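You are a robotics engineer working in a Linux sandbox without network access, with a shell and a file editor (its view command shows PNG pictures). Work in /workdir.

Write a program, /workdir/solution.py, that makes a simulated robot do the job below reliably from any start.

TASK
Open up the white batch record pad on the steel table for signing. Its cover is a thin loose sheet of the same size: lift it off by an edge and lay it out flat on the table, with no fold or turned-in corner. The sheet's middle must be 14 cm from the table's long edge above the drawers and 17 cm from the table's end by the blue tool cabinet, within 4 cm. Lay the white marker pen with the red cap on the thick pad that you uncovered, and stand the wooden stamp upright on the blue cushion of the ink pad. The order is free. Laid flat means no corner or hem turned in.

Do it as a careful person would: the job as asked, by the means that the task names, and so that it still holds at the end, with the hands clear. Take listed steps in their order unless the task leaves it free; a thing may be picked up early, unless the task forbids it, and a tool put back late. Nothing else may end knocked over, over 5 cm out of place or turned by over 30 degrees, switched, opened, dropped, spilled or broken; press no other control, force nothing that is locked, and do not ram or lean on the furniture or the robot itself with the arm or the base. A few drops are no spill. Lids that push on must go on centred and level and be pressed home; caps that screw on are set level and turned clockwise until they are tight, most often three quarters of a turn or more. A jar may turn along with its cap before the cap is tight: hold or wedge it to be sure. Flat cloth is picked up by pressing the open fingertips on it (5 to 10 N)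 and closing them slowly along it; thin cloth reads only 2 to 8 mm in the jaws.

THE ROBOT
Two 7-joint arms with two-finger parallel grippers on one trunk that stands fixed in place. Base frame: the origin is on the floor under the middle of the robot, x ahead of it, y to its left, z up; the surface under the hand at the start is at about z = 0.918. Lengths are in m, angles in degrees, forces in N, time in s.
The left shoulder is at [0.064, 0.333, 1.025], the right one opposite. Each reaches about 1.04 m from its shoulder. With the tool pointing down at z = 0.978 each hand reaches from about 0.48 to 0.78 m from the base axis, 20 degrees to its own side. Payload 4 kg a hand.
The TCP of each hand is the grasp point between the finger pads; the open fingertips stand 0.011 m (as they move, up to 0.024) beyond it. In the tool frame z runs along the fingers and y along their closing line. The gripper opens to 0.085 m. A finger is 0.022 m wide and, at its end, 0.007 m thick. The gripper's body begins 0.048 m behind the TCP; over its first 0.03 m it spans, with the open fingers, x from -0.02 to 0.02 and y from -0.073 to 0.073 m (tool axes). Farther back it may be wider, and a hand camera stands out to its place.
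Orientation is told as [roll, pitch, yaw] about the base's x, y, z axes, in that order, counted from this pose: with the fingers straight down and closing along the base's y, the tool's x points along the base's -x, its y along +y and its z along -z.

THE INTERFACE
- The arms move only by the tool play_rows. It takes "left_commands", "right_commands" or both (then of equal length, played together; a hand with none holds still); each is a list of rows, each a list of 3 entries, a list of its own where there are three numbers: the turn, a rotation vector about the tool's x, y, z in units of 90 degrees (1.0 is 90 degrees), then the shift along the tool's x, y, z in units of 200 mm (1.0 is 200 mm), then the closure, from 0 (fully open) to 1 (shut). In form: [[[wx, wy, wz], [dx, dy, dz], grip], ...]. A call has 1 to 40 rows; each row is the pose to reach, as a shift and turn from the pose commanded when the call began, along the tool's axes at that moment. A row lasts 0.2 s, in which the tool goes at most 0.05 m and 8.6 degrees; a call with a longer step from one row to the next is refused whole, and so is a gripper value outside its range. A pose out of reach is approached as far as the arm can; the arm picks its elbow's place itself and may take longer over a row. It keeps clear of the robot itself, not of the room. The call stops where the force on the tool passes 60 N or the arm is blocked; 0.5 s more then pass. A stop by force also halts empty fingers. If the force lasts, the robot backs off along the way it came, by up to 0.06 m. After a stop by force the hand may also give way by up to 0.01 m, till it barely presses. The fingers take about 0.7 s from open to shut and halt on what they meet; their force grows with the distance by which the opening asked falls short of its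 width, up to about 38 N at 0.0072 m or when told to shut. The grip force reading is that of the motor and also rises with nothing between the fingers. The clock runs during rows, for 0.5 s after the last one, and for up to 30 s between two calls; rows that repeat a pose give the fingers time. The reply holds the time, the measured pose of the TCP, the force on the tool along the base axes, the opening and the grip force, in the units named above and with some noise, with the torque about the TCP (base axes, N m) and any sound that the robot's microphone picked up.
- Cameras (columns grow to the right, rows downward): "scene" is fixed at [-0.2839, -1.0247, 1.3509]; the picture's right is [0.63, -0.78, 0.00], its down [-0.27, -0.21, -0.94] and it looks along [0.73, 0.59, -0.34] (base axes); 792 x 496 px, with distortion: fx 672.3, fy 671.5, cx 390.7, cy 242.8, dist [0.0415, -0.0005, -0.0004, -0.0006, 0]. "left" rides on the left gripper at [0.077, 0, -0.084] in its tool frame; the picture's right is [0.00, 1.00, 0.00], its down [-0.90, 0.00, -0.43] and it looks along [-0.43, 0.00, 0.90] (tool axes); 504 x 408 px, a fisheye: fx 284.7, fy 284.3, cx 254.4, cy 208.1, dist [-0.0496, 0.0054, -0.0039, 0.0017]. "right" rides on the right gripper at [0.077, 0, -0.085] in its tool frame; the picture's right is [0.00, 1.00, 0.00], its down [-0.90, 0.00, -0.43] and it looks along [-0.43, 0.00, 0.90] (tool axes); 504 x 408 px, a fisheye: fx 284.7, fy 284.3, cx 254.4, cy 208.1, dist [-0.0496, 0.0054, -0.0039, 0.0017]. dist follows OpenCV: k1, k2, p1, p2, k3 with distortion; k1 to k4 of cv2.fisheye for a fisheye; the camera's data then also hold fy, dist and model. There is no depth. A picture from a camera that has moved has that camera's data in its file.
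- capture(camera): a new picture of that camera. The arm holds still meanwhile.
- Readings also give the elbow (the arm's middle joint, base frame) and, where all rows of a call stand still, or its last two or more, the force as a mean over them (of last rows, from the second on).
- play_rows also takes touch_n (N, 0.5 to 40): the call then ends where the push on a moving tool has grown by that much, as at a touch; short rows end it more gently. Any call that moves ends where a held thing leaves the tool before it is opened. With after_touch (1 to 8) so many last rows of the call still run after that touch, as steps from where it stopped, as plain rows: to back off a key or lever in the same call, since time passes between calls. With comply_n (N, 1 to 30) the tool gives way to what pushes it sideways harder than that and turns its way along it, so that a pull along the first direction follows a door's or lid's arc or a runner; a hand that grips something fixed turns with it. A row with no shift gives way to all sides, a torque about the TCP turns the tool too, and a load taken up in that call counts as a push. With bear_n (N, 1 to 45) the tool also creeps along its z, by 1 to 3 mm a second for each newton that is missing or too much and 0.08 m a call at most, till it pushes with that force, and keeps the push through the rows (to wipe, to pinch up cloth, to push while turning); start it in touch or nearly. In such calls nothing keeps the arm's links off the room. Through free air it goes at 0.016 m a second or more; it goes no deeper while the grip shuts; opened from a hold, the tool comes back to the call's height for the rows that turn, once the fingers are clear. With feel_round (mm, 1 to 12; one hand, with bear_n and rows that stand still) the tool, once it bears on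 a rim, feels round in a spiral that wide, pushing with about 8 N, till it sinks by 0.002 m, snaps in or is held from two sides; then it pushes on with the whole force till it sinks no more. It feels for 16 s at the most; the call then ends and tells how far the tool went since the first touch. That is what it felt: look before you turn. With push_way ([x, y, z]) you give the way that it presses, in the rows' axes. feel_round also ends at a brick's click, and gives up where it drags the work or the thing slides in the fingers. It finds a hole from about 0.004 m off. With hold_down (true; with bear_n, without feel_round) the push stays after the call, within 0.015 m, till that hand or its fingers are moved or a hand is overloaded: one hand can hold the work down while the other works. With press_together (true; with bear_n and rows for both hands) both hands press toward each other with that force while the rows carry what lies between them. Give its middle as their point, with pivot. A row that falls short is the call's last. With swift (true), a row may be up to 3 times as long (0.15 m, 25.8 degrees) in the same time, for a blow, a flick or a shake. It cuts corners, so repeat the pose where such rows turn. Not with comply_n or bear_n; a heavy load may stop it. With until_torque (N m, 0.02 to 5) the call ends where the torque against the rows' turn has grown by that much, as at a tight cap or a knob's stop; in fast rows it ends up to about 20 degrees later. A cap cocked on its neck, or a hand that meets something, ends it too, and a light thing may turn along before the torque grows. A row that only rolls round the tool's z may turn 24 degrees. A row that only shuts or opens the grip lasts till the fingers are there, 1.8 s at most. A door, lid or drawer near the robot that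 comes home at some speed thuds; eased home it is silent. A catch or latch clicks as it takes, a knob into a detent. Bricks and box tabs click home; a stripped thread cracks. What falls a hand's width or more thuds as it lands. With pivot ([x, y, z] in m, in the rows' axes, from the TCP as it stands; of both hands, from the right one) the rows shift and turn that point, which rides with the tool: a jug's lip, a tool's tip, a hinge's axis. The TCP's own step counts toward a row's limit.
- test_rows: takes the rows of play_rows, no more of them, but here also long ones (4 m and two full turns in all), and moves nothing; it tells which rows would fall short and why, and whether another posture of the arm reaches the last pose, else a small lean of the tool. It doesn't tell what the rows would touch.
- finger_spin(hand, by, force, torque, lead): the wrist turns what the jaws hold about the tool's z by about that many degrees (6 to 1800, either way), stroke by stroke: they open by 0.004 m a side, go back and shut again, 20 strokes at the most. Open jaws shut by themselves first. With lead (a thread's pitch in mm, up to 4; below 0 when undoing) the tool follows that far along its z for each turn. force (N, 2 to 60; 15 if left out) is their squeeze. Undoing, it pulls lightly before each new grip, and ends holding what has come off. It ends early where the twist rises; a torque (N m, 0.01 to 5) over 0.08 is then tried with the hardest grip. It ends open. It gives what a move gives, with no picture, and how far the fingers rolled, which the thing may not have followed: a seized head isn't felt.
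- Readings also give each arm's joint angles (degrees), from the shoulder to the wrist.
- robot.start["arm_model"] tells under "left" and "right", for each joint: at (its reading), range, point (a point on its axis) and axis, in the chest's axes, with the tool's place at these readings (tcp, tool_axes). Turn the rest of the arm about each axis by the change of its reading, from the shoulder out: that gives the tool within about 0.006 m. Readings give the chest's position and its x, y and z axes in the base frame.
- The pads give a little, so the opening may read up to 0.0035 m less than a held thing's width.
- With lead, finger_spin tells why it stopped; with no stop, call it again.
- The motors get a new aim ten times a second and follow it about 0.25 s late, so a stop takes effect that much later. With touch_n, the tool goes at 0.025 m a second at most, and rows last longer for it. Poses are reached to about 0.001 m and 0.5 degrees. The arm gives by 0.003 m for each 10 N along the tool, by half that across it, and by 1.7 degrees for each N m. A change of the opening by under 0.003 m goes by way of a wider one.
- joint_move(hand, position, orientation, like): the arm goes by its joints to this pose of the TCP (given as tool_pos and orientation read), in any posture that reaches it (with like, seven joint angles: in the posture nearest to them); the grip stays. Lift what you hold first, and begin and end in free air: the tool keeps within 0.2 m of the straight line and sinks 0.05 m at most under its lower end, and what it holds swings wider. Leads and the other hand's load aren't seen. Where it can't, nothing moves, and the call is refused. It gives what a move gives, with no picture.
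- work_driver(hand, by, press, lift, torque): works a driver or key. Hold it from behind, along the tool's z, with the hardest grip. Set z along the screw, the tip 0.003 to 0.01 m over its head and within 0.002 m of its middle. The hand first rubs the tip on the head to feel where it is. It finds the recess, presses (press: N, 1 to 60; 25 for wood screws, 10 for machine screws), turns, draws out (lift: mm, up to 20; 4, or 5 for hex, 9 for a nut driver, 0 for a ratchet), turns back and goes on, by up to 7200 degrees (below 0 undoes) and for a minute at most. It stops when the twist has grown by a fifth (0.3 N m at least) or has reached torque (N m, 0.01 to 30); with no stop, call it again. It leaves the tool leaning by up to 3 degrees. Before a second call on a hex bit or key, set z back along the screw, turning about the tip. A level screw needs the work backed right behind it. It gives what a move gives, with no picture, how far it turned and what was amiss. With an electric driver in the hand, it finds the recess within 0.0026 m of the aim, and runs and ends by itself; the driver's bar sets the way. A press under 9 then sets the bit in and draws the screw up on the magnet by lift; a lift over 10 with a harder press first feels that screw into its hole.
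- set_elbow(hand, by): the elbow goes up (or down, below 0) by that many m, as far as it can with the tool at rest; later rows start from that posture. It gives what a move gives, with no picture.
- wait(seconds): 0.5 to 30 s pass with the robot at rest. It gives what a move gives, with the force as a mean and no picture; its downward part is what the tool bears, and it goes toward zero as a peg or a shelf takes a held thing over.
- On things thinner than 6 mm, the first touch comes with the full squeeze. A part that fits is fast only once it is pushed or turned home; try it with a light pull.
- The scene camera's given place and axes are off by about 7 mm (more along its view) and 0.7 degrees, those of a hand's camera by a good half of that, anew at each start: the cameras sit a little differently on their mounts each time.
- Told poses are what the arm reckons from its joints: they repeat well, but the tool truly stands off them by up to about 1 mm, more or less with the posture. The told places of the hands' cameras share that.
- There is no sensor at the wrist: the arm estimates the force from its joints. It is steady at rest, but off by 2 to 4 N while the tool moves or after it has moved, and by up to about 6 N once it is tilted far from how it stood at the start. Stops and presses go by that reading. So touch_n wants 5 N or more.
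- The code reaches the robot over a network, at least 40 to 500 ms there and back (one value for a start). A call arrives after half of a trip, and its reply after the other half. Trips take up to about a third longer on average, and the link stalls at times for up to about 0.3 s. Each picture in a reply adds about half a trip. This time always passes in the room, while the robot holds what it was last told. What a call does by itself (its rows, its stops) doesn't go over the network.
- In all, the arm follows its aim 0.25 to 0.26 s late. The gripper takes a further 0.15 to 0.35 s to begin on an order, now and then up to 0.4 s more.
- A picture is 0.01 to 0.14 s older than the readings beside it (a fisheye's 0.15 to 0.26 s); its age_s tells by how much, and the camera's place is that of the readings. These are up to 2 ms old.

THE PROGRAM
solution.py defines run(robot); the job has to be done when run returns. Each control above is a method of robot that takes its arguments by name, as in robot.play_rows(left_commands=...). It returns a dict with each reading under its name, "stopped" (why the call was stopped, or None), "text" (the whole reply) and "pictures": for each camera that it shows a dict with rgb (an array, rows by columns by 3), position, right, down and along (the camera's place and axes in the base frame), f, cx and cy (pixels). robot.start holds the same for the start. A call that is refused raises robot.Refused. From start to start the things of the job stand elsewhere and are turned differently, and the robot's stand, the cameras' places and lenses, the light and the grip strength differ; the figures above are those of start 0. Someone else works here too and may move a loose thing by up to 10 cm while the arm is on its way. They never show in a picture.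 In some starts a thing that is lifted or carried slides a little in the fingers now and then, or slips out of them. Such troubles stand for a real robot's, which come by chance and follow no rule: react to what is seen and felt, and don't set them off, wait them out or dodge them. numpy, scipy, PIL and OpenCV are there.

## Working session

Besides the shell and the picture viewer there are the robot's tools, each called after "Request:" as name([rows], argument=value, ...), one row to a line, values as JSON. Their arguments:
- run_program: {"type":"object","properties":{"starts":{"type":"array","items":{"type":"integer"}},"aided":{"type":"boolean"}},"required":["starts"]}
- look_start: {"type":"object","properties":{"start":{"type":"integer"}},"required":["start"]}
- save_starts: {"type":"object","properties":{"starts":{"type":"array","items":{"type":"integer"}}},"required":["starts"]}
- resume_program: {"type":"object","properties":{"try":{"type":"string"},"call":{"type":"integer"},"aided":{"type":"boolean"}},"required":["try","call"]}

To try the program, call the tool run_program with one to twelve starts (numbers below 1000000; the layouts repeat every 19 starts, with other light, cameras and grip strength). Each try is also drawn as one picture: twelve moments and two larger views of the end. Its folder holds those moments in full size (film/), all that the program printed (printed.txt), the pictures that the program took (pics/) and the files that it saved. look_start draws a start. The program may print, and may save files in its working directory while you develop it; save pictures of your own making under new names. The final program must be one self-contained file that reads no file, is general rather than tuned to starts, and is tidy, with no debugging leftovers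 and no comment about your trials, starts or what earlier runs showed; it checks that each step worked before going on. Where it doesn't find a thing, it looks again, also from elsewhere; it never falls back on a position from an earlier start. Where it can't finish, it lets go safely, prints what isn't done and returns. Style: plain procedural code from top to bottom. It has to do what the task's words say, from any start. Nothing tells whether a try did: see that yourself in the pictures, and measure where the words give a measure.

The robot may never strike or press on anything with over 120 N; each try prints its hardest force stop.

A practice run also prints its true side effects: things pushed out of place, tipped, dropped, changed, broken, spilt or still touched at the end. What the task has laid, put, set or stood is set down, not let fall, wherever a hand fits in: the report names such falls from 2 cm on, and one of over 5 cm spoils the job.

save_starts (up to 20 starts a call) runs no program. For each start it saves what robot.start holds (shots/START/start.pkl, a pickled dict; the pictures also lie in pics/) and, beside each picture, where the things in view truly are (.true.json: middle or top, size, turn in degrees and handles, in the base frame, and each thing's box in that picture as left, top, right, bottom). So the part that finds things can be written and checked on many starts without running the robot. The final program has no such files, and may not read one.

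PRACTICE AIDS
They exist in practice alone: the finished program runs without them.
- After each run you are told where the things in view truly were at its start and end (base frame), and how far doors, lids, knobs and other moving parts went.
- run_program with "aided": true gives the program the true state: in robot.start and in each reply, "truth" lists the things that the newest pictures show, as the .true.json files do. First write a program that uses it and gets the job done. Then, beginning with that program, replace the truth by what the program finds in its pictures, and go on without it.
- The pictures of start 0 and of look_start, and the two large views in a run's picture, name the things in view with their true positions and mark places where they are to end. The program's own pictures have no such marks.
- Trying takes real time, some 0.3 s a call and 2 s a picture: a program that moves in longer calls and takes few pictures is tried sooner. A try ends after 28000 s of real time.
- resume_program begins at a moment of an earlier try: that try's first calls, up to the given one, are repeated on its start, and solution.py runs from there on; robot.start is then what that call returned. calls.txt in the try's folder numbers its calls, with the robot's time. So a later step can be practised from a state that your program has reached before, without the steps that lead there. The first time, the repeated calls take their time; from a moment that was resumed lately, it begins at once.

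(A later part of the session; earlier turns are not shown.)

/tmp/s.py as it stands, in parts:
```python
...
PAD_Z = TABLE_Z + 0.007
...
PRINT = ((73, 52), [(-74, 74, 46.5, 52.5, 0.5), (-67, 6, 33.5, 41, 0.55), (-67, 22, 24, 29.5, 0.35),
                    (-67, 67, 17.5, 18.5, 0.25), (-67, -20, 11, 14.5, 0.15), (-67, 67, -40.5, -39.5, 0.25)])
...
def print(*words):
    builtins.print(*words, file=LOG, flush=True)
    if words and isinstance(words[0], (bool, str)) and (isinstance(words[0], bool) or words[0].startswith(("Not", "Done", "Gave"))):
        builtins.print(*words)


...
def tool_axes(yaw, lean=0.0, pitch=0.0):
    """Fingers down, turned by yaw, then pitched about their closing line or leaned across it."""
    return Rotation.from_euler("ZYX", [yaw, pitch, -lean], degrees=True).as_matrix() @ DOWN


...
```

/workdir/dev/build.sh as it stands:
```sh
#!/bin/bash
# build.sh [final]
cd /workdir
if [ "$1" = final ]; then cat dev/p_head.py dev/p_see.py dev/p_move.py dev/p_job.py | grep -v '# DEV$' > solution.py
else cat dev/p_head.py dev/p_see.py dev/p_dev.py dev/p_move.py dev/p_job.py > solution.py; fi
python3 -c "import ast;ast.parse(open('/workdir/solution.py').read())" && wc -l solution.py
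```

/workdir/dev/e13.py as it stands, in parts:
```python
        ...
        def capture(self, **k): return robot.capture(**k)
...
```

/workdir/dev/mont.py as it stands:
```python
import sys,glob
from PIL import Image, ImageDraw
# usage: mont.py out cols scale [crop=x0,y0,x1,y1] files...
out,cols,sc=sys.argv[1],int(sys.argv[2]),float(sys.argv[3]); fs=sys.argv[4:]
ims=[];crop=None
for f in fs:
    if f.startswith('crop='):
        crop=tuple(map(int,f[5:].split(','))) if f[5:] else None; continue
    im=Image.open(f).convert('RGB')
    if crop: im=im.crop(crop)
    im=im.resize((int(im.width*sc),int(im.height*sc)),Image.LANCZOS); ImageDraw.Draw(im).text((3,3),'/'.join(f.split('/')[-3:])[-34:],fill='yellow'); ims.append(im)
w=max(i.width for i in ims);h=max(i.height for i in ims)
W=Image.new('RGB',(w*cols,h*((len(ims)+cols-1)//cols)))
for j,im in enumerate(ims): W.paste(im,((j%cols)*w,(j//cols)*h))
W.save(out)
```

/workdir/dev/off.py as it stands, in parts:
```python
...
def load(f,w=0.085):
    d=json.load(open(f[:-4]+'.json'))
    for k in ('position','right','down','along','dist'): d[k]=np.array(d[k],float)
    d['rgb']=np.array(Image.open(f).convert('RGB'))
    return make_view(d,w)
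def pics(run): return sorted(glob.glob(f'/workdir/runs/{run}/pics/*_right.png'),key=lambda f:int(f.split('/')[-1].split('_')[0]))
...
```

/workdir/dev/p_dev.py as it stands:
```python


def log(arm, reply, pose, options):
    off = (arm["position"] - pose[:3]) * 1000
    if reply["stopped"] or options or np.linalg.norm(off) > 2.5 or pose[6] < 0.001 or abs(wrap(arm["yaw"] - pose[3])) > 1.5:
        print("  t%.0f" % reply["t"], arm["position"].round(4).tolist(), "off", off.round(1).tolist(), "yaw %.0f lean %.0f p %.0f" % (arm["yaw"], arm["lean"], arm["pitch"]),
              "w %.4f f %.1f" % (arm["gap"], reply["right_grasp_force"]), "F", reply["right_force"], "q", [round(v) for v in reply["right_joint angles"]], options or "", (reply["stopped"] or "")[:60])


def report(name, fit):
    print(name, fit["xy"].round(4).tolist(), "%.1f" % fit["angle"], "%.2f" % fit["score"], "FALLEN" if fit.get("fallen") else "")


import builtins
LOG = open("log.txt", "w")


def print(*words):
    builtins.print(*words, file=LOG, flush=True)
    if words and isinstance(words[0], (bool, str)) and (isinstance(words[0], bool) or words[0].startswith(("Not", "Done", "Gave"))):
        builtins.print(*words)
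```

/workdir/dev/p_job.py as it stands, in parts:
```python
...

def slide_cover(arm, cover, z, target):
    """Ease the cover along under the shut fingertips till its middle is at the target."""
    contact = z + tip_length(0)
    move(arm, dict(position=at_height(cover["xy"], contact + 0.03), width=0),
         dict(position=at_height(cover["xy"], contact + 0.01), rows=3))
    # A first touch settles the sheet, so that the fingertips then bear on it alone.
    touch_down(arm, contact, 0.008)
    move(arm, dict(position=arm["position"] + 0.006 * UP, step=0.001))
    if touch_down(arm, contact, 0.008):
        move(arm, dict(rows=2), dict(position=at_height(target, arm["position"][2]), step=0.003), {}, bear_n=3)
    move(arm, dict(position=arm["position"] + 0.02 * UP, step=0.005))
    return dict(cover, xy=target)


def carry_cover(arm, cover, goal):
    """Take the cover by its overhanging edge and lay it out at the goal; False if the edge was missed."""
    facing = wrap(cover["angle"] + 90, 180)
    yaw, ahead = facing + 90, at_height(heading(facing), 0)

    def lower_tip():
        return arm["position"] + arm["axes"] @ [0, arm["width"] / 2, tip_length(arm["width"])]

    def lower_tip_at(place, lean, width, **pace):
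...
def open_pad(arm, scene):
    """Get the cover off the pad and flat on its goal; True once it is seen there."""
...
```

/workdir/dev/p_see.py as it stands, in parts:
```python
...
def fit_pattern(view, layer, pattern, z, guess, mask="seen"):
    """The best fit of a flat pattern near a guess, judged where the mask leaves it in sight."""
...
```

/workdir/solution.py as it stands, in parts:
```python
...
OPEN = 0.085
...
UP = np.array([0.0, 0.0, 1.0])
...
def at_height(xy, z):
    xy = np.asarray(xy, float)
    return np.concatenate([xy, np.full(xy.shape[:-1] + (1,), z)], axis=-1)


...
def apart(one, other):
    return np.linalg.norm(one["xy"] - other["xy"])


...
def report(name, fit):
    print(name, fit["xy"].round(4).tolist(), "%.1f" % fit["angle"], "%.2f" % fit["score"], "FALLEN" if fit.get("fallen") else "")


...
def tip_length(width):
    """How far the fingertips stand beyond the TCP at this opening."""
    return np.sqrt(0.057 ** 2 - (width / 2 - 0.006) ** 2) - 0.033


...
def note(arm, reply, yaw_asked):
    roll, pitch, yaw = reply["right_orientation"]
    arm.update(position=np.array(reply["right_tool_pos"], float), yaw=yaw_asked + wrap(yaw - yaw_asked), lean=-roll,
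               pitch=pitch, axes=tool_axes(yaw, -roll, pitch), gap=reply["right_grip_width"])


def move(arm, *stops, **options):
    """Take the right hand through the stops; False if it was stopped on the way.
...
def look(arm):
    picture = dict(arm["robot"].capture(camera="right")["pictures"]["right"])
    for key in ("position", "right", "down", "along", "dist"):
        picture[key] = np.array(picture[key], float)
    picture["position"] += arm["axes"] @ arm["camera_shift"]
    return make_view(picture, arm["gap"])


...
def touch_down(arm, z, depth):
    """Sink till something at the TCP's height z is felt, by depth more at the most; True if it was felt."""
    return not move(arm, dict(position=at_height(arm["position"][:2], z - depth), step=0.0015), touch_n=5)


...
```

Request:
resume_program(try="041_start206", call=47, aided=true)

```text
start 206: the program ran to its end; ended at 102 s after 17 calls; force stops 0; side effects: none; picture: runs/050_start206/film.png
truly, at the start (base frame, m): batch record sheet middle [0.37, -0.58, 0.925], its own corners [[0.318, -0.506, 0.925], [0.318, -0.654, 0.925], [0.423, -0.654, 0.925], [0.423, -0.506, 0.925]], 100% lying open; steel table top [0.47, -0.07, 0.918], turned 0.0 degrees; marker pen middle [0.346, -0.404, 0.927], turned -58.0 degrees; batch record pad middle [0.37, -0.58, 0.921], turned 90.0 degrees; rubber stamp middle [0.659, -0.358, 0.957], turned 60.0 degrees; ink pad top [0.387, -0.157, 0.932], turned 48.0 degrees; ink pad middle [0.36, -0.133, 0.926], turned 48.0 degrees; gold cap middle [0.56, -0.09, 1.007], turned -103.0 degrees; gold cap middle [0.571, 0.03, 1.007], turned -75.0 degrees; sample bottle middle [0.56, -0.09, 0.964], turned -103.0 degrees; reject bottle middle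 [0.571, 0.03, 0.964], turned -75.0 degrees; gold cap middle [0.659, -0.021, 1.007], turned -75.0 degrees; sample bottle middle [0.659, -0.021, 0.964], turned -75.0 degrees; white bottle middle [0.58, 0.159, 0.964], turned -99.0 degrees; gold cap middle [0.671, 0.109, 1.007], turned -108.0 degrees; white bottle middle [0.671, 0.109, 0.964], turned -108.0 degrees
truly, at the end (base frame, m): batch record sheet middle [0.332, -0.61, 0.926], its own corners [[0.286, -0.533, 0.93], [0.275, -0.68, 0.918], [0.379, -0.688, 0.924], [0.39, -0.54, 0.925]], 100% lying open; steel table top [0.47, -0.07, 0.918], turned 0.0 degrees; marker pen middle [0.346, -0.404, 0.927], turned -58.0 degrees; batch record pad middle [0.37, -0.58, 0.921], turned 90.0 degrees; rubber stamp middle [0.659, -0.358, 0.957], turned 60.0 degrees; ink pad top [0.387, -0.157, 0.932], turned 48.0 degrees; jog button middle [0.557, -0.595, 0.982], slid to -0.0 (shut 0.0, open 0.004); counter reset button middle [0.557, -0.66, 0.982], slid to -0.0 (shut 0.0, open 0.004); stop button middle [0.557, -0.53, 0.982], slid to -0.0 (shut 0.0, open 0.004); carton belt switch middle [0.559, -0.72, 0.986], turned to 0.0 degrees (shut 0.0, open 90.0); start button middle [0.557, -0.465, 0.982], slid to -0.0 (shut 0.0, open 0.004); direction switch middle [0.645, -0.565, 0.986], turned to 0.0 degrees (shut 0.0, open 90.0); gold cap middle [0.562, 0.271, 1.007], turned -114.0 degrees; gold cap middle [0.546, 0.421, 1.011], turned -89.0 degrees; emergency stop middle [0.569, -0.84, 1.005], slid to 0.0 (shut 0.0, open 0.008); speed dial middle [0.645, -0.475, 0.986], turned to 45.0 degrees (shut 0.0, open 90.0)
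truly, parts that move: jog button slides from 0 (shut) to 4 (open) mm: -0 at the start, -0 to -0 on the way, -0 at the end; stop button slides from 0 (shut) to 4 (open) mm: -0 at the start, -0 to -0 on the way, -0 at the end; counter reset button slides from 0 (shut) to 4 (open) mm: -0 at the start, -0 to -0 on the way, -0 at the end; start button slides from 0 (shut) to 4 (open) mm: -0 at the start, -0 to -0 on the way, -0 at the end; carton belt switch turns from 0 (shut) to 90 (open) degrees: 0 at the start, 0 to 0 on the way, 0 at the end; direction switch turns from 0 (shut) to 90 (open) degrees: 0 at the start, 0 to 0 on the way, 0 at the end; speed dial turns from 0 (shut) to 90 (open) degrees: 45 at the start, 45 to 45 on the way, 45 at the end; emergency stop slides from 0 (shut) to 8 (open) mm: 0 at the start, 0 to 0 on the way, 0 at the end
start tcp [ 0.3533 -0.6089  0.9506] [0.355, -0.61, 0.931] corners [[0.304, -0.539, 24], [0.303, -0.684, 11], [0.407, -0.684, 3], [0.407, -0.536, 3]] top 0.949
lifted tcp [ 0.3537 -0.6084  0.9696] [0.356, -0.61, 0.949] corners [[0.31, -0.539, 52], [0.306, -0.684, 33], [0.41, -0.682, 18], [0.404, -0.535, 7]] top 0.977
  touched tcp [ 0.3529 -0.6094  0.95  ] [0.339, -0.61, 0.931] corners [[0.288, -0.539, 21], [0.287, -0.684, 10], [0.391, -0.684, 9], [0.39, -0.536, 2]] top 0.946
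  leaned tcp [ 0.3395 -0.6091  0.9515] [0.344, -0.611, 0.929] corners [[0.289, -0.539, 10], [0.294, -0.686, -2], [0.399, -0.682, 0], [0.393, -0.537, 21]] top 0.947
1 tcp [ 0.354  -0.6089  0.967 ] [0.34, -0.61, 0.942] corners [[0.294, -0.546, 60], [0.289, -0.685, 14], [0.393, -0.68, -1], [0.388, -0.533, 14]] top 0.985
  touched tcp [ 0.3533 -0.609   0.95  ] [0.337, -0.611, 0.927] corners [[0.291, -0.534, 15], [0.28, -0.68, -4], [0.385, -0.688, -1], [0.394, -0.54, 1]] top 0.94
  leaned tcp [ 0.3666 -0.6092  0.9499] [0.329, -0.61, 0.925] corners [[0.283, -0.533, 5], [0.272, -0.68, -7], [0.376, -0.688, 0], [0.387, -0.54, 0]] top 0.93
-1 tcp [ 0.3523 -0.6093  0.9678] [0.332, -0.61, 0.926] corners [[0.286, -0.533, 5], [0.275, -0.68, -7], [0.379, -0.688, -1], [0.39, -0.54, 0]] top 0.93
```

```bash
cd /workdir; cat dev/e24.py | head -50; cat > dev/t14.py <<'EOF'
exec(open('/workdir/dev/off.py').read().split("if __name__")[0])
for run in ('050_start206','045_start206','046_start206'):
  for f in pics(run)[:14]:
    v=load(f,0.0)
    tcp=v['position']-tool_axes(90)@[0.077,0,-0.085]
    fit=fit_pattern(v,'ink',PRINT,PAD_Z,dict(xy=tcp[:2],angle=-90))
    print(f[-30:],tcp.round(3),((fit['xy']-tcp[:2])*1000).round(1),round(fit['angle'],1),round(fit['score'],2))
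EOF
python3 dev/t14.py
```

```text
def run(robot):
    say = builtins.print
    arm = dict(robot=robot, width=0, camera_shift=np.zeros(3))
    note(arm, robot.start, 90)
    rng = np.random.default_rng(SEED)
    def sheet():
        r = robot.capture(camera="right")
        return [t for t in r["truth"] if t["name"] == "batch record sheet"][0]
    def up(t):
        return round(1000 * (t["top_z"] - 0.926))
    contact = 0.9499
    centre = np.array(sheet()["centre"][:2])
    for name, count in PLAN:
        out = []
        for i in range(count):
            xy = centre + rng.uniform(-SPREAD, SPREAD, 2)
            move(arm, dict(position=at_height(xy, contact + 0.006), rows=2), {})
            if name == "hard":
                move(arm, dict(position=at_height(xy, contact - 0.012), step=0.003), touch_n=12)
            elif name == "now":
                touch_down(arm, contact, 0.008)
            else:
                move(arm, dict(position=at_height(xy, contact - 0.0007), step=0.001), {})
            z = arm["position"][2]
            move(arm, dict(position=arm["position"] + 0.008 * UP, step=0.001))
            t = sheet()
            out.append("%.1f%s" % (1000 * (z - contact), "^%d" % up(t) if up(t) > 0 else ""))
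            if up(t) > 6:
                say(name, " ".join(out), "SNAG at", (1000 * (xy - centre)).round(1))
                return
            centre = np.array(t["centre"][:2])
        say(name, " ".join(out))
50_start206/pics/059_right.png [ 0.352 -0.609  0.95 ] [-1. -4.] -88.5 0.92
50_start206/pics/062_right.png [ 0.353 -0.609  0.969] [1.4 0.4] -83.8 0.9
50_start206/pics/065_right.png [ 0.352 -0.61   0.95 ] [  8.1 -56.9] -88.3 0.31
50_start206/pics/068_right.png [ 0.296 -0.609  0.94 ] [-11.9 -13.9] -53.0 0.05
50_start206/pics/070_right.png [ 0.353 -0.609  0.967] [ 5.1 -3.5] -87.3 0.13
50_start206/pics/074_right.png [ 0.352 -0.609  0.95 ] [  4.9 -24.2] -87.0 0.16
50_start206/pics/076_right.png [ 0.408 -0.609  0.939] [ 6.2 -0.2] -90.2 0.0
50_start206/pics/078_right.png [ 0.352 -0.609  0.967] [-0.2 -2.7] -81.3 0.1
45_start206/pics/061_right.png [ 0.352 -0.609  0.969] [ 1.2 -1.2] -83.6 0.9
45_start206/pics/063_right.png [ 0.352 -0.609  0.969] [ 5.  17.3] -88.0 -0.0
45_start206/pics/066_right.png [ 0.352 -0.609  0.969] [ 5.9 19.4] -88.8 0.0
45_start206/pics/069_right.png [ 0.352 -0.609  0.969] [ 5.7 17.4] -88.2 0.0
45_start206/pics/072_right.png [ 0.352 -0.609  0.969] [ 5. 18.] -87.4 0.0
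45_start206/pics/075_right.png [ 0.352 -0.609  0.969] [ 4.  16.8] -86.4 -0.0
45_start206/pics/077_right.png [ 0.352 -0.609  0.969] [ 3.6 16.7] -85.9 -0.0
45_start206/pics/080_right.png [ 0.352 -0.609  0.969] [ 3.6 16.7] -85.9 -0.0
45_start206/pics/083_right.png [ 0.352 -0.609  0.969] [ 5.1 15. ] -87.3 -0.0
45_start206/pics/085_right.png [ 0.352 -0.609  0.969] [ 5. 18.] -87.4 0.0
46_start206/pics/053_right.png [ 0.368 -0.579  0.957] [-0.1 -2.5] -90.1 0.94
46_start206/pics/058_right.png [ 0.369 -0.57   0.957] [ -0.6 -12.9] -90.0 0.93
46_start206/pics/063_right.png [ 0.361 -0.57   0.956] [  7.2 -10.8] -90.7 0.93
46_start206/pics/068_right.png [ 0.365 -0.581  0.957] [2.3 0.3] -90.4 0.94
46_start206/pics/073_right.png [ 0.376 -0.582  0.956] [-10.    1.7] -90.4 0.94
46_start206/pics/078_right.png [ 0.368 -0.59   0.956] [-2.7  9.2] -90.3 0.94
46_start206/pics/083_right.png [ 0.373 -0.578  0.957] [-7.1 -2.2] -90.3 0.94
46_start206/pics/088_right.png [ 0.363 -0.572  0.956] [2.2 0.6] -90.5 0.87
46_start206/pics/093_right.png [ 0.363 -0.58   0.957] [ 3.5 -1.1] -90.2 0.93
46_start206/pics/097_right.png [ 0.359 -0.581  0.956] [6.3 1. ] -90.7 0.93
46_start206/pics/102_right.png [ 0.359 -0.584  0.957] [6.  3.1] -90.8 0.94
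46_start206/pics/107_right.png [ 0.372 -0.584  0.957] [-7.   3.8] -90.4 0.94
46_start206/pics/112_right.png [ 0.366 -0.567  0.957] [  0.4 -12.8] -90.3 0.92
46_start206/pics/116_right.png [ 0.378 -0.573  0.957] [-12.7   6.6] -90.3 0.87
```

```bash
cd /workdir; python3 - <<'EOF'
p='dev/p_job.py'
s=open(p).read()
old=s[s.index("def slide_cover("):s.index("def carry_cover(")]
new='''def peel_cover(arm, contact):
    """Free the cover from a fingertip: each finger in turn pins it while the hand leans the other one off it."""
    xy, width = arm["position"][:2], 0.026
    for lean in (30, -30):
        move(arm, dict(width=width), dict(position=at_height(xy, contact + 0.004), step=0.005), {})
        touch_down(arm, contact, 0.008)
        tip = [0, np.sign(lean) * width / 2, tip_length(width)]
        leaned = arm["position"] + (arm["axes"] - tool_axes(arm["yaw"], lean)) @ tip
        move(arm, dict(position=leaned, lean=lean, rows=6), {}, bear_n=5)
        move(arm, dict(position=arm["position"] + 0.01 * UP, step=0.005),
             dict(position=at_height(xy, contact + 0.02), lean=0))


def slide_cover(arm, cover, z, target):
    """Ease the cover along under the shut fingertips till its middle is at the target."""
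    contact, slid = z + tip_length(0), dict(cover, xy=target)
    move(arm, dict(position=at_height(cover["xy"], contact + 0.03), width=0),
         dict(position=at_height(cover["xy"], contact + 0.01), rows=3))
    # A first touch settles the sheet, so that the fingertips then bear on it alone.
    touch_down(arm, contact, 0.008)
    move(arm, dict(position=arm["position"] + 0.006 * UP, step=0.001))
    if touch_down(arm, contact, 0.008):
        move(arm, dict(rows=2), dict(position=at_height(target, arm["position"][2]), step=0.003), {}, bear_n=3)
    # A cover that clings to a fingertip goes aside with it as the hand opens.
    move(arm, dict(position=arm["position"] + 0.02 * UP, step=0.005), dict(width=OPEN, rows=5), dict(rows=3))
    fit = fit_pattern(look(arm), "ink", PRINT, z, slid)
    report("after slide %s" % (1000 * (fit["xy"] - target)).round(1), fit)  # DEV
    if fit["score"] < 0.6 or apart(fit, slid) > 0.012:
        peel_cover(arm, contact)
    return slid


'''
s=s.replace(old,new)
open(p,'w').write(s)
EOF
cat > dev/e28.py <<'EOF'

def run(robot):
    say = builtins.print
    arm = dict(robot=robot, width=0, camera_shift=np.zeros(3))
    note(arm, robot.start, 90)
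    def stuck(tag):
        r = robot.capture(camera="right")
        t = [t for t in r["truth"] if t["name"] == "batch record sheet"][0]
        say(tag, "tcp", arm["position"].round(4), t["centre"], "corners", [[round(c[0], 3), round(c[1], 3), round(1000 * (c[2] - 0.925))] for c in t["own_corners"]], "top", t["top_z"])
    contact, z = PAD_Z + tip_length(0), PAD_Z
    slid = dict(xy=arm["position"][:2].copy(), angle=-90)
    move(arm, dict(position=arm["position"] + 0.02 * UP, step=0.005), dict(width=OPEN, rows=5), dict(rows=3))
    fit = fit_pattern(look(arm), "ink", PRINT, z, slid)
    say(fit, apart(fit, slid))
    stuck("opened")
    if fit["score"] < 0.6 or apart(fit, slid) > 0.012:
        peel_cover(arm, contact)
    stuck("peeled")
    scene = dict(cover=slid, lifted=False, pad=dict(xy=np.array([0.368, -0.579]), angle=90), goal=dict(xy=np.array([0.38, -0.78])))
    say(open_pad(arm, scene))
EOF
dev/build.sh; cat dev/e28.py >> solution.py
```

```text
915 solution.py
```

Request:
resume_program(try="041_start206", call=47, aided=true)

```text
start 206: the program ran to its end; ended at 162 s after 42 calls; force stops 0; side effects: none; picture: runs/051_start206/film.png
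truly, at the start (base frame, m): batch record sheet middle [0.37, -0.58, 0.925], its own corners [[0.318, -0.506, 0.925], [0.318, -0.654, 0.925], [0.423, -0.654, 0.925], [0.423, -0.506, 0.925]], 100% lying open; steel table top [0.47, -0.07, 0.918], turned 0.0 degrees; marker pen middle [0.346, -0.404, 0.927], turned -58.0 degrees; batch record pad middle [0.37, -0.58, 0.921], turned 90.0 degrees; rubber stamp middle [0.659, -0.358, 0.957], turned 60.0 degrees; ink pad top [0.387, -0.157, 0.932], turned 48.0 degrees; ink pad middle [0.36, -0.133, 0.926], turned 48.0 degrees; gold cap middle [0.56, -0.09, 1.007], turned -103.0 degrees; gold cap middle [0.571, 0.03, 1.007], turned -75.0 degrees; sample bottle middle [0.56, -0.09, 0.964], turned -103.0 degrees; reject bottle middle [0.571, 0.03, 0.964], turned -75.0 degrees; gold cap middle [0.659, -0.021, 1.007], turned -75.0 degrees; sample bottle middle [0.659, -0.021, 0.964], turned -75.0 degrees; white bottle middle [0.58, 0.159, 0.964], turned -99.0 degrees; gold cap middle [0.671, 0.109, 1.007], turned -108.0 degrees; white bottle middle [0.671, 0.109, 0.964], turned -108.0 degrees
truly, at the end (base frame, m): batch record sheet middle [0.372, -0.777, 0.92], its own corners [[0.32, -0.703, 0.922], [0.318, -0.85, 0.918], [0.423, -0.852, 0.918], [0.425, -0.704, 0.918]], 100% lying open; steel table top [0.47, -0.07, 0.918], turned 0.0 degrees; marker pen middle [0.346, -0.404, 0.927], turned -58.0 degrees; batch record pad middle [0.37, -0.58, 0.921], turned 90.0 degrees; rubber stamp middle [0.659, -0.358, 0.957], turned 60.0 degrees; ink pad top [0.387, -0.157, 0.932], turned 48.0 degrees; carton belt switch middle [0.559, -0.72, 0.986], turned to 0.0 degrees (shut 0.0, open 90.0); emergency stop middle [0.569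, -0.84, 1.005], slid to 0.0 (shut 0.0, open 0.008); counter reset button middle [0.557, -0.66, 0.982], slid to -0.0 (shut 0.0, open 0.004); jog button middle [0.557, -0.595, 0.982], slid to -0.0 (shut 0.0, open 0.004); main switch middle [0.645, -0.84, 0.985], turned to 90.0 degrees (shut 0.0, open 90.0); gold cap middle [0.562, 0.271, 1.007], turned -114.0 degrees; gold cap middle [0.546, 0.421, 1.011], turned -89.0 degrees; stop button middle [0.557, -0.53, 0.982], slid to -0.0 (shut 0.0, open 0.004); gold cap middle [0.58, 0.159, 1.007], turned -99.0 degrees; white bottle middle [0.562, 0.271, 0.964], turned -114.0 degrees
truly, parts that move: jog button slides from 0 (shut) to 4 (open) mm: -0 at the start, -0 to -0 on the way, -0 at the end; stop button slides from 0 (shut) to 4 (open) mm: -0 at the start, -0 to -0 on the way, -0 at the end; counter reset button slides from 0 (shut) to 4 (open) mm: -0 at the start, -0 to -0 on the way, -0 at the end; start button slides from 0 (shut) to 4 (open) mm: -0 at the start, -0 to -0 on the way, -0 at the end; carton belt switch turns from 0 (shut) to 90 (open) degrees: 0 at the start, 0 to 0 on the way, 0 at the end; direction switch turns from 0 (shut) to 90 (open) degrees: 0 at the start, 0 to 0 on the way, 0 at the end; speed dial turns from 0 (shut) to 90 (open) degrees: 45 at the start, 45 to 45 on the way, 45 at the end; emergency stop slides from 0 (shut) to 8 (open) mm: 0 at the start, 0 to 0 on the way, 0 at the end
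{'xy': array([ 0.37022753, -0.60859567]), 'angle': np.float64(-113.21739465968243), 'score': np.float64(-0.08942755311727524)} 0.01693026442466756
opened tcp [ 0.3533 -0.6087  0.9693] [0.312, -0.61, 0.961] corners [[0.266, -0.539, 66], [0.262, -0.685, 46], [0.366, -0.682, 30], [0.36, -0.535, 19]] top 0.991
peeled tcp [ 0.3525 -0.6093  0.9668] [0.337, -0.61, 0.927] corners [[0.284, -0.536, 3], [0.284, -0.683, 0], [0.389, -0.683, -2], [0.389, -0.536, 0]] top 0.932
True
```

View /workdir/runs/051_start206/film.png

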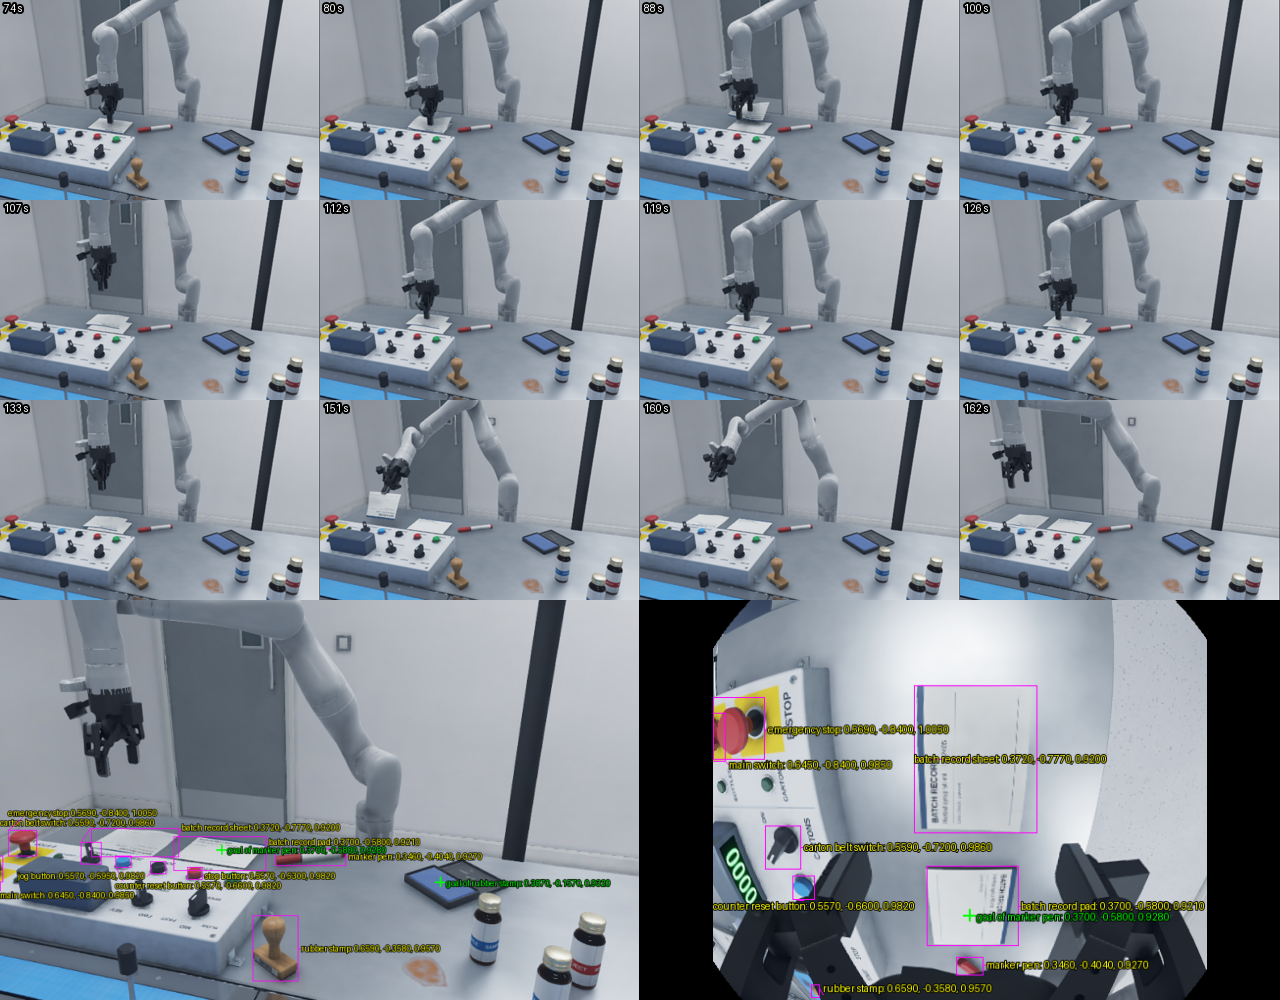

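```bash
cd /workdir; cut -c1-170 runs/051_start206/log.txt; python3 dev/mont.py dev/m.png 3 1 $(ls runs/051_start206/pics/*_right.png)
```

```text
  t93 [0.3535, -0.609, 0.9505] off [-0.1, -0.4, 9.8] yaw 90 lean -0 p -0 w 0.0264 f 0.6 F [0.4, -0.4, 3.1] q [-38, 19, 8, 102, -3, 59, -43] {'touch_n': 5} stopped in row 
  t95 [0.3401, -0.6089, 0.9518] off [0.2, 0.1, -2.1] yaw 90 lean 30 p 0 w 0.0273 f 0.0 F [-0.5, 1.3, 4.9] q [-64, 11, 2, 123, -44, 42, 9] {'bear_n': 5} 
  t100 [0.3536, -0.6087, 0.9499] off [-0.1, 0.0, 9.2] yaw 90 lean 0 p 0 w 0.0264 f 0.3 F [0.3, -0.5, 2.2] q [-34, 19, 13, 103, -5, 58, -41] {'touch_n': 5} stopped in row 
  t102 [0.3672, -0.6084, 0.9507] off [-0.0, 0.3, -2.6] yaw 90 lean -30 p 0 w 0.0273 f 0.0 F [0.6, -0.9, 5.2] q [-22, 38, 17, 79, 8, 89, -55] {'bear_n': 5} 
cover [0.3334, -0.6127] -90.3 0.91 
cover [0.3335, -0.6123] -90.2 0.90 
overhang 0.03339549903482742
  t112 [0.3334, -0.6125, 0.9582] off [-0.1, -0.2, -0.5] yaw 90 lean 0 p -0 w 0.0000 f 29.3 F [-0.1, 0.0, 1.7] q [-34, 17, 16, 104, -6, 60, -38]  
  t115 [0.3335, -0.6123, 0.9498] off [0.1, 0.2, 9.1] yaw 90 lean 0 p -0 w 0.0000 f 29.8 F [-1.4, 0.1, 1.5] q [-34, 18, 16, 105, -6, 58, -38] {'touch_n': 5} stopped in row
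  t117 [0.3335, -0.6123, 0.9557] off [0.0, 0.0, -0.1] yaw 90 lean 0 p 0 w 0.0000 f 29.1 F [-0.4, -0.5, -1.4] q [-34, 17, 16, 104, -6, 59, -38]  
  t119 [0.3335, -0.6123, 0.9499] off [0.0, 0.0, 9.2] yaw 90 lean 0 p -0 w 0.0000 f 29.6 F [-0.3, 0.3, 1.3] q [-34, 18, 16, 105, -6, 58, -38] {'touch_n': 5} stopped in row
  t121 [0.3529, -0.6126, 0.9496] off [0.0, -0.2, -0.3] yaw 90 lean 0 p 0 w 0.0000 f 29.8 F [-4.1, 0.6, 4.9] q [-33, 19, 16, 103, -6, 59, -40] {'bear_n': 3} 
after slide [0.9 0.1] [0.3538, -0.6123] -90.4 0.88 
cover [0.3529, -0.6124] -90.3 0.90 
overhang 0.01418037965533041
  t138 [0.2825, -0.6124, 0.9441] off [0.1, -0.4, 7.5] yaw 90 lean 43 p -0 w 0.0121 f 0.0 F [0.5, 1.5, 2.2] q [-78, 15, 12, 132, -62, 54, 46] {'touch_n': 5} stopped in row
  t140 [0.2938, -0.6124, 0.9442] off [0.3, 0.1, 0.1] yaw 90 lean 43 p -0 w 0.0121 f 0.1 F [-1.8, 0.8, 0.2] q [-76, 15, 11, 132, -63, 53, 45] {'touch_n': 15} 
  t142 [0.2928, -0.6126, 0.9445] off [-0.1, -0.3, 0.0] yaw 90 lean 54 p 0 w 0.0121 f 0.0 F [0.4, 0.2, 1.8] q [-85, 22, 11, 135, -72, 63, 64] {'touch_n': 15} 
  t143 [0.2928, -0.6125, 0.9445] off [0.0, 0.1, 0.0] yaw 90 lean 54 p 0 w 0.0012 f 37.9 F [0.2, 0.0, 1.5] q [-85, 22, 11, 135, -72, 63, 64]  
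  t145 [0.2961, -0.6122, 0.9746] off [0.3, 0.3, 0.1] yaw 90 lean 54 p 0 w 0.0012 f 37.7 F [-0.8, -0.5, -0.1] q [-84, 17, 12, 133, -69, 65, 56]  
  t150 [0.3461, -0.7803, 1.0461] off [-0.0, -0.5, -0.5] yaw 90 lean 55 p 0 w 0.0012 f 37.5 F [0.6, -0.6, 1.8] q [-79, 27, 10, 98, -65, 72, 29]  
  t155 [0.3108, -0.7794, 0.9517] off [-0.3, 0.2, 0.1] yaw 90 lean 55 p 0 w 0.0012 f 38.4 F [-0.6, 0.8, 2.6] q [-84, 35, 10, 105, -69, 69, 46] {'touch_n': 10} 
cover [0.3686, -0.7801] -91.0 0.91 
```

View /workdir/dev/m.png

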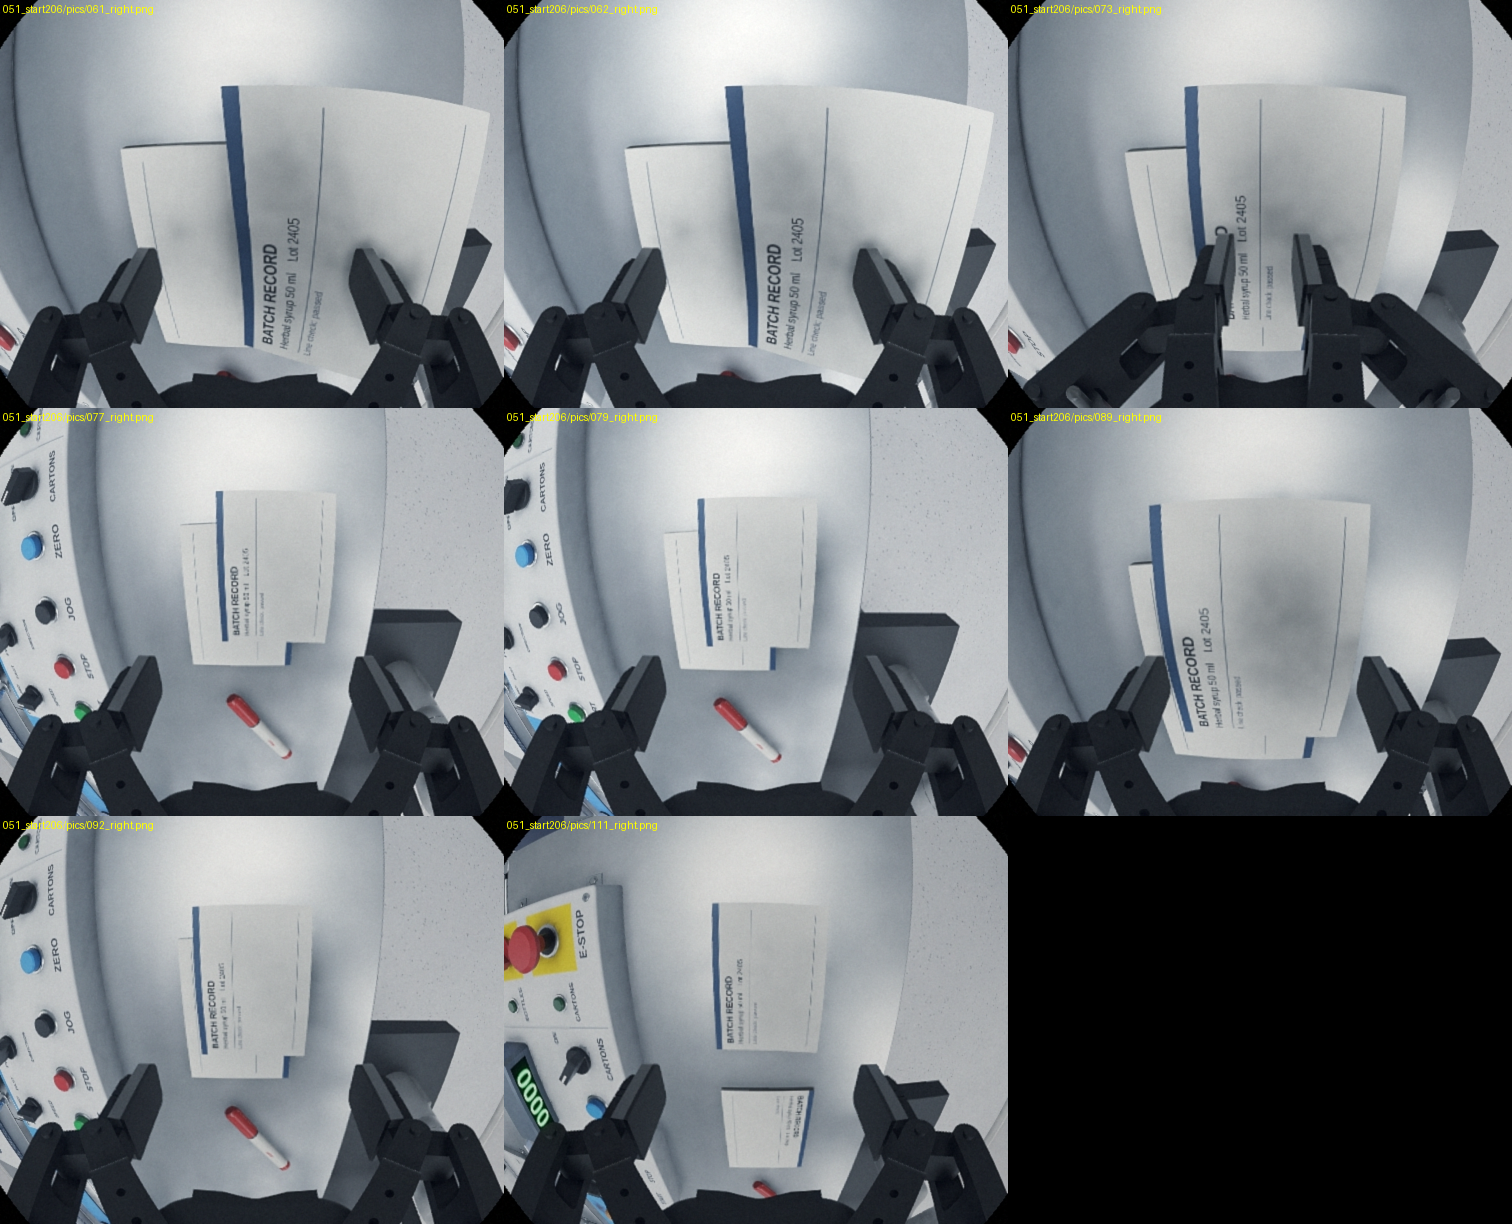

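```bash
cd /workdir; dev/build.sh
```

```text
915 solution.py
```

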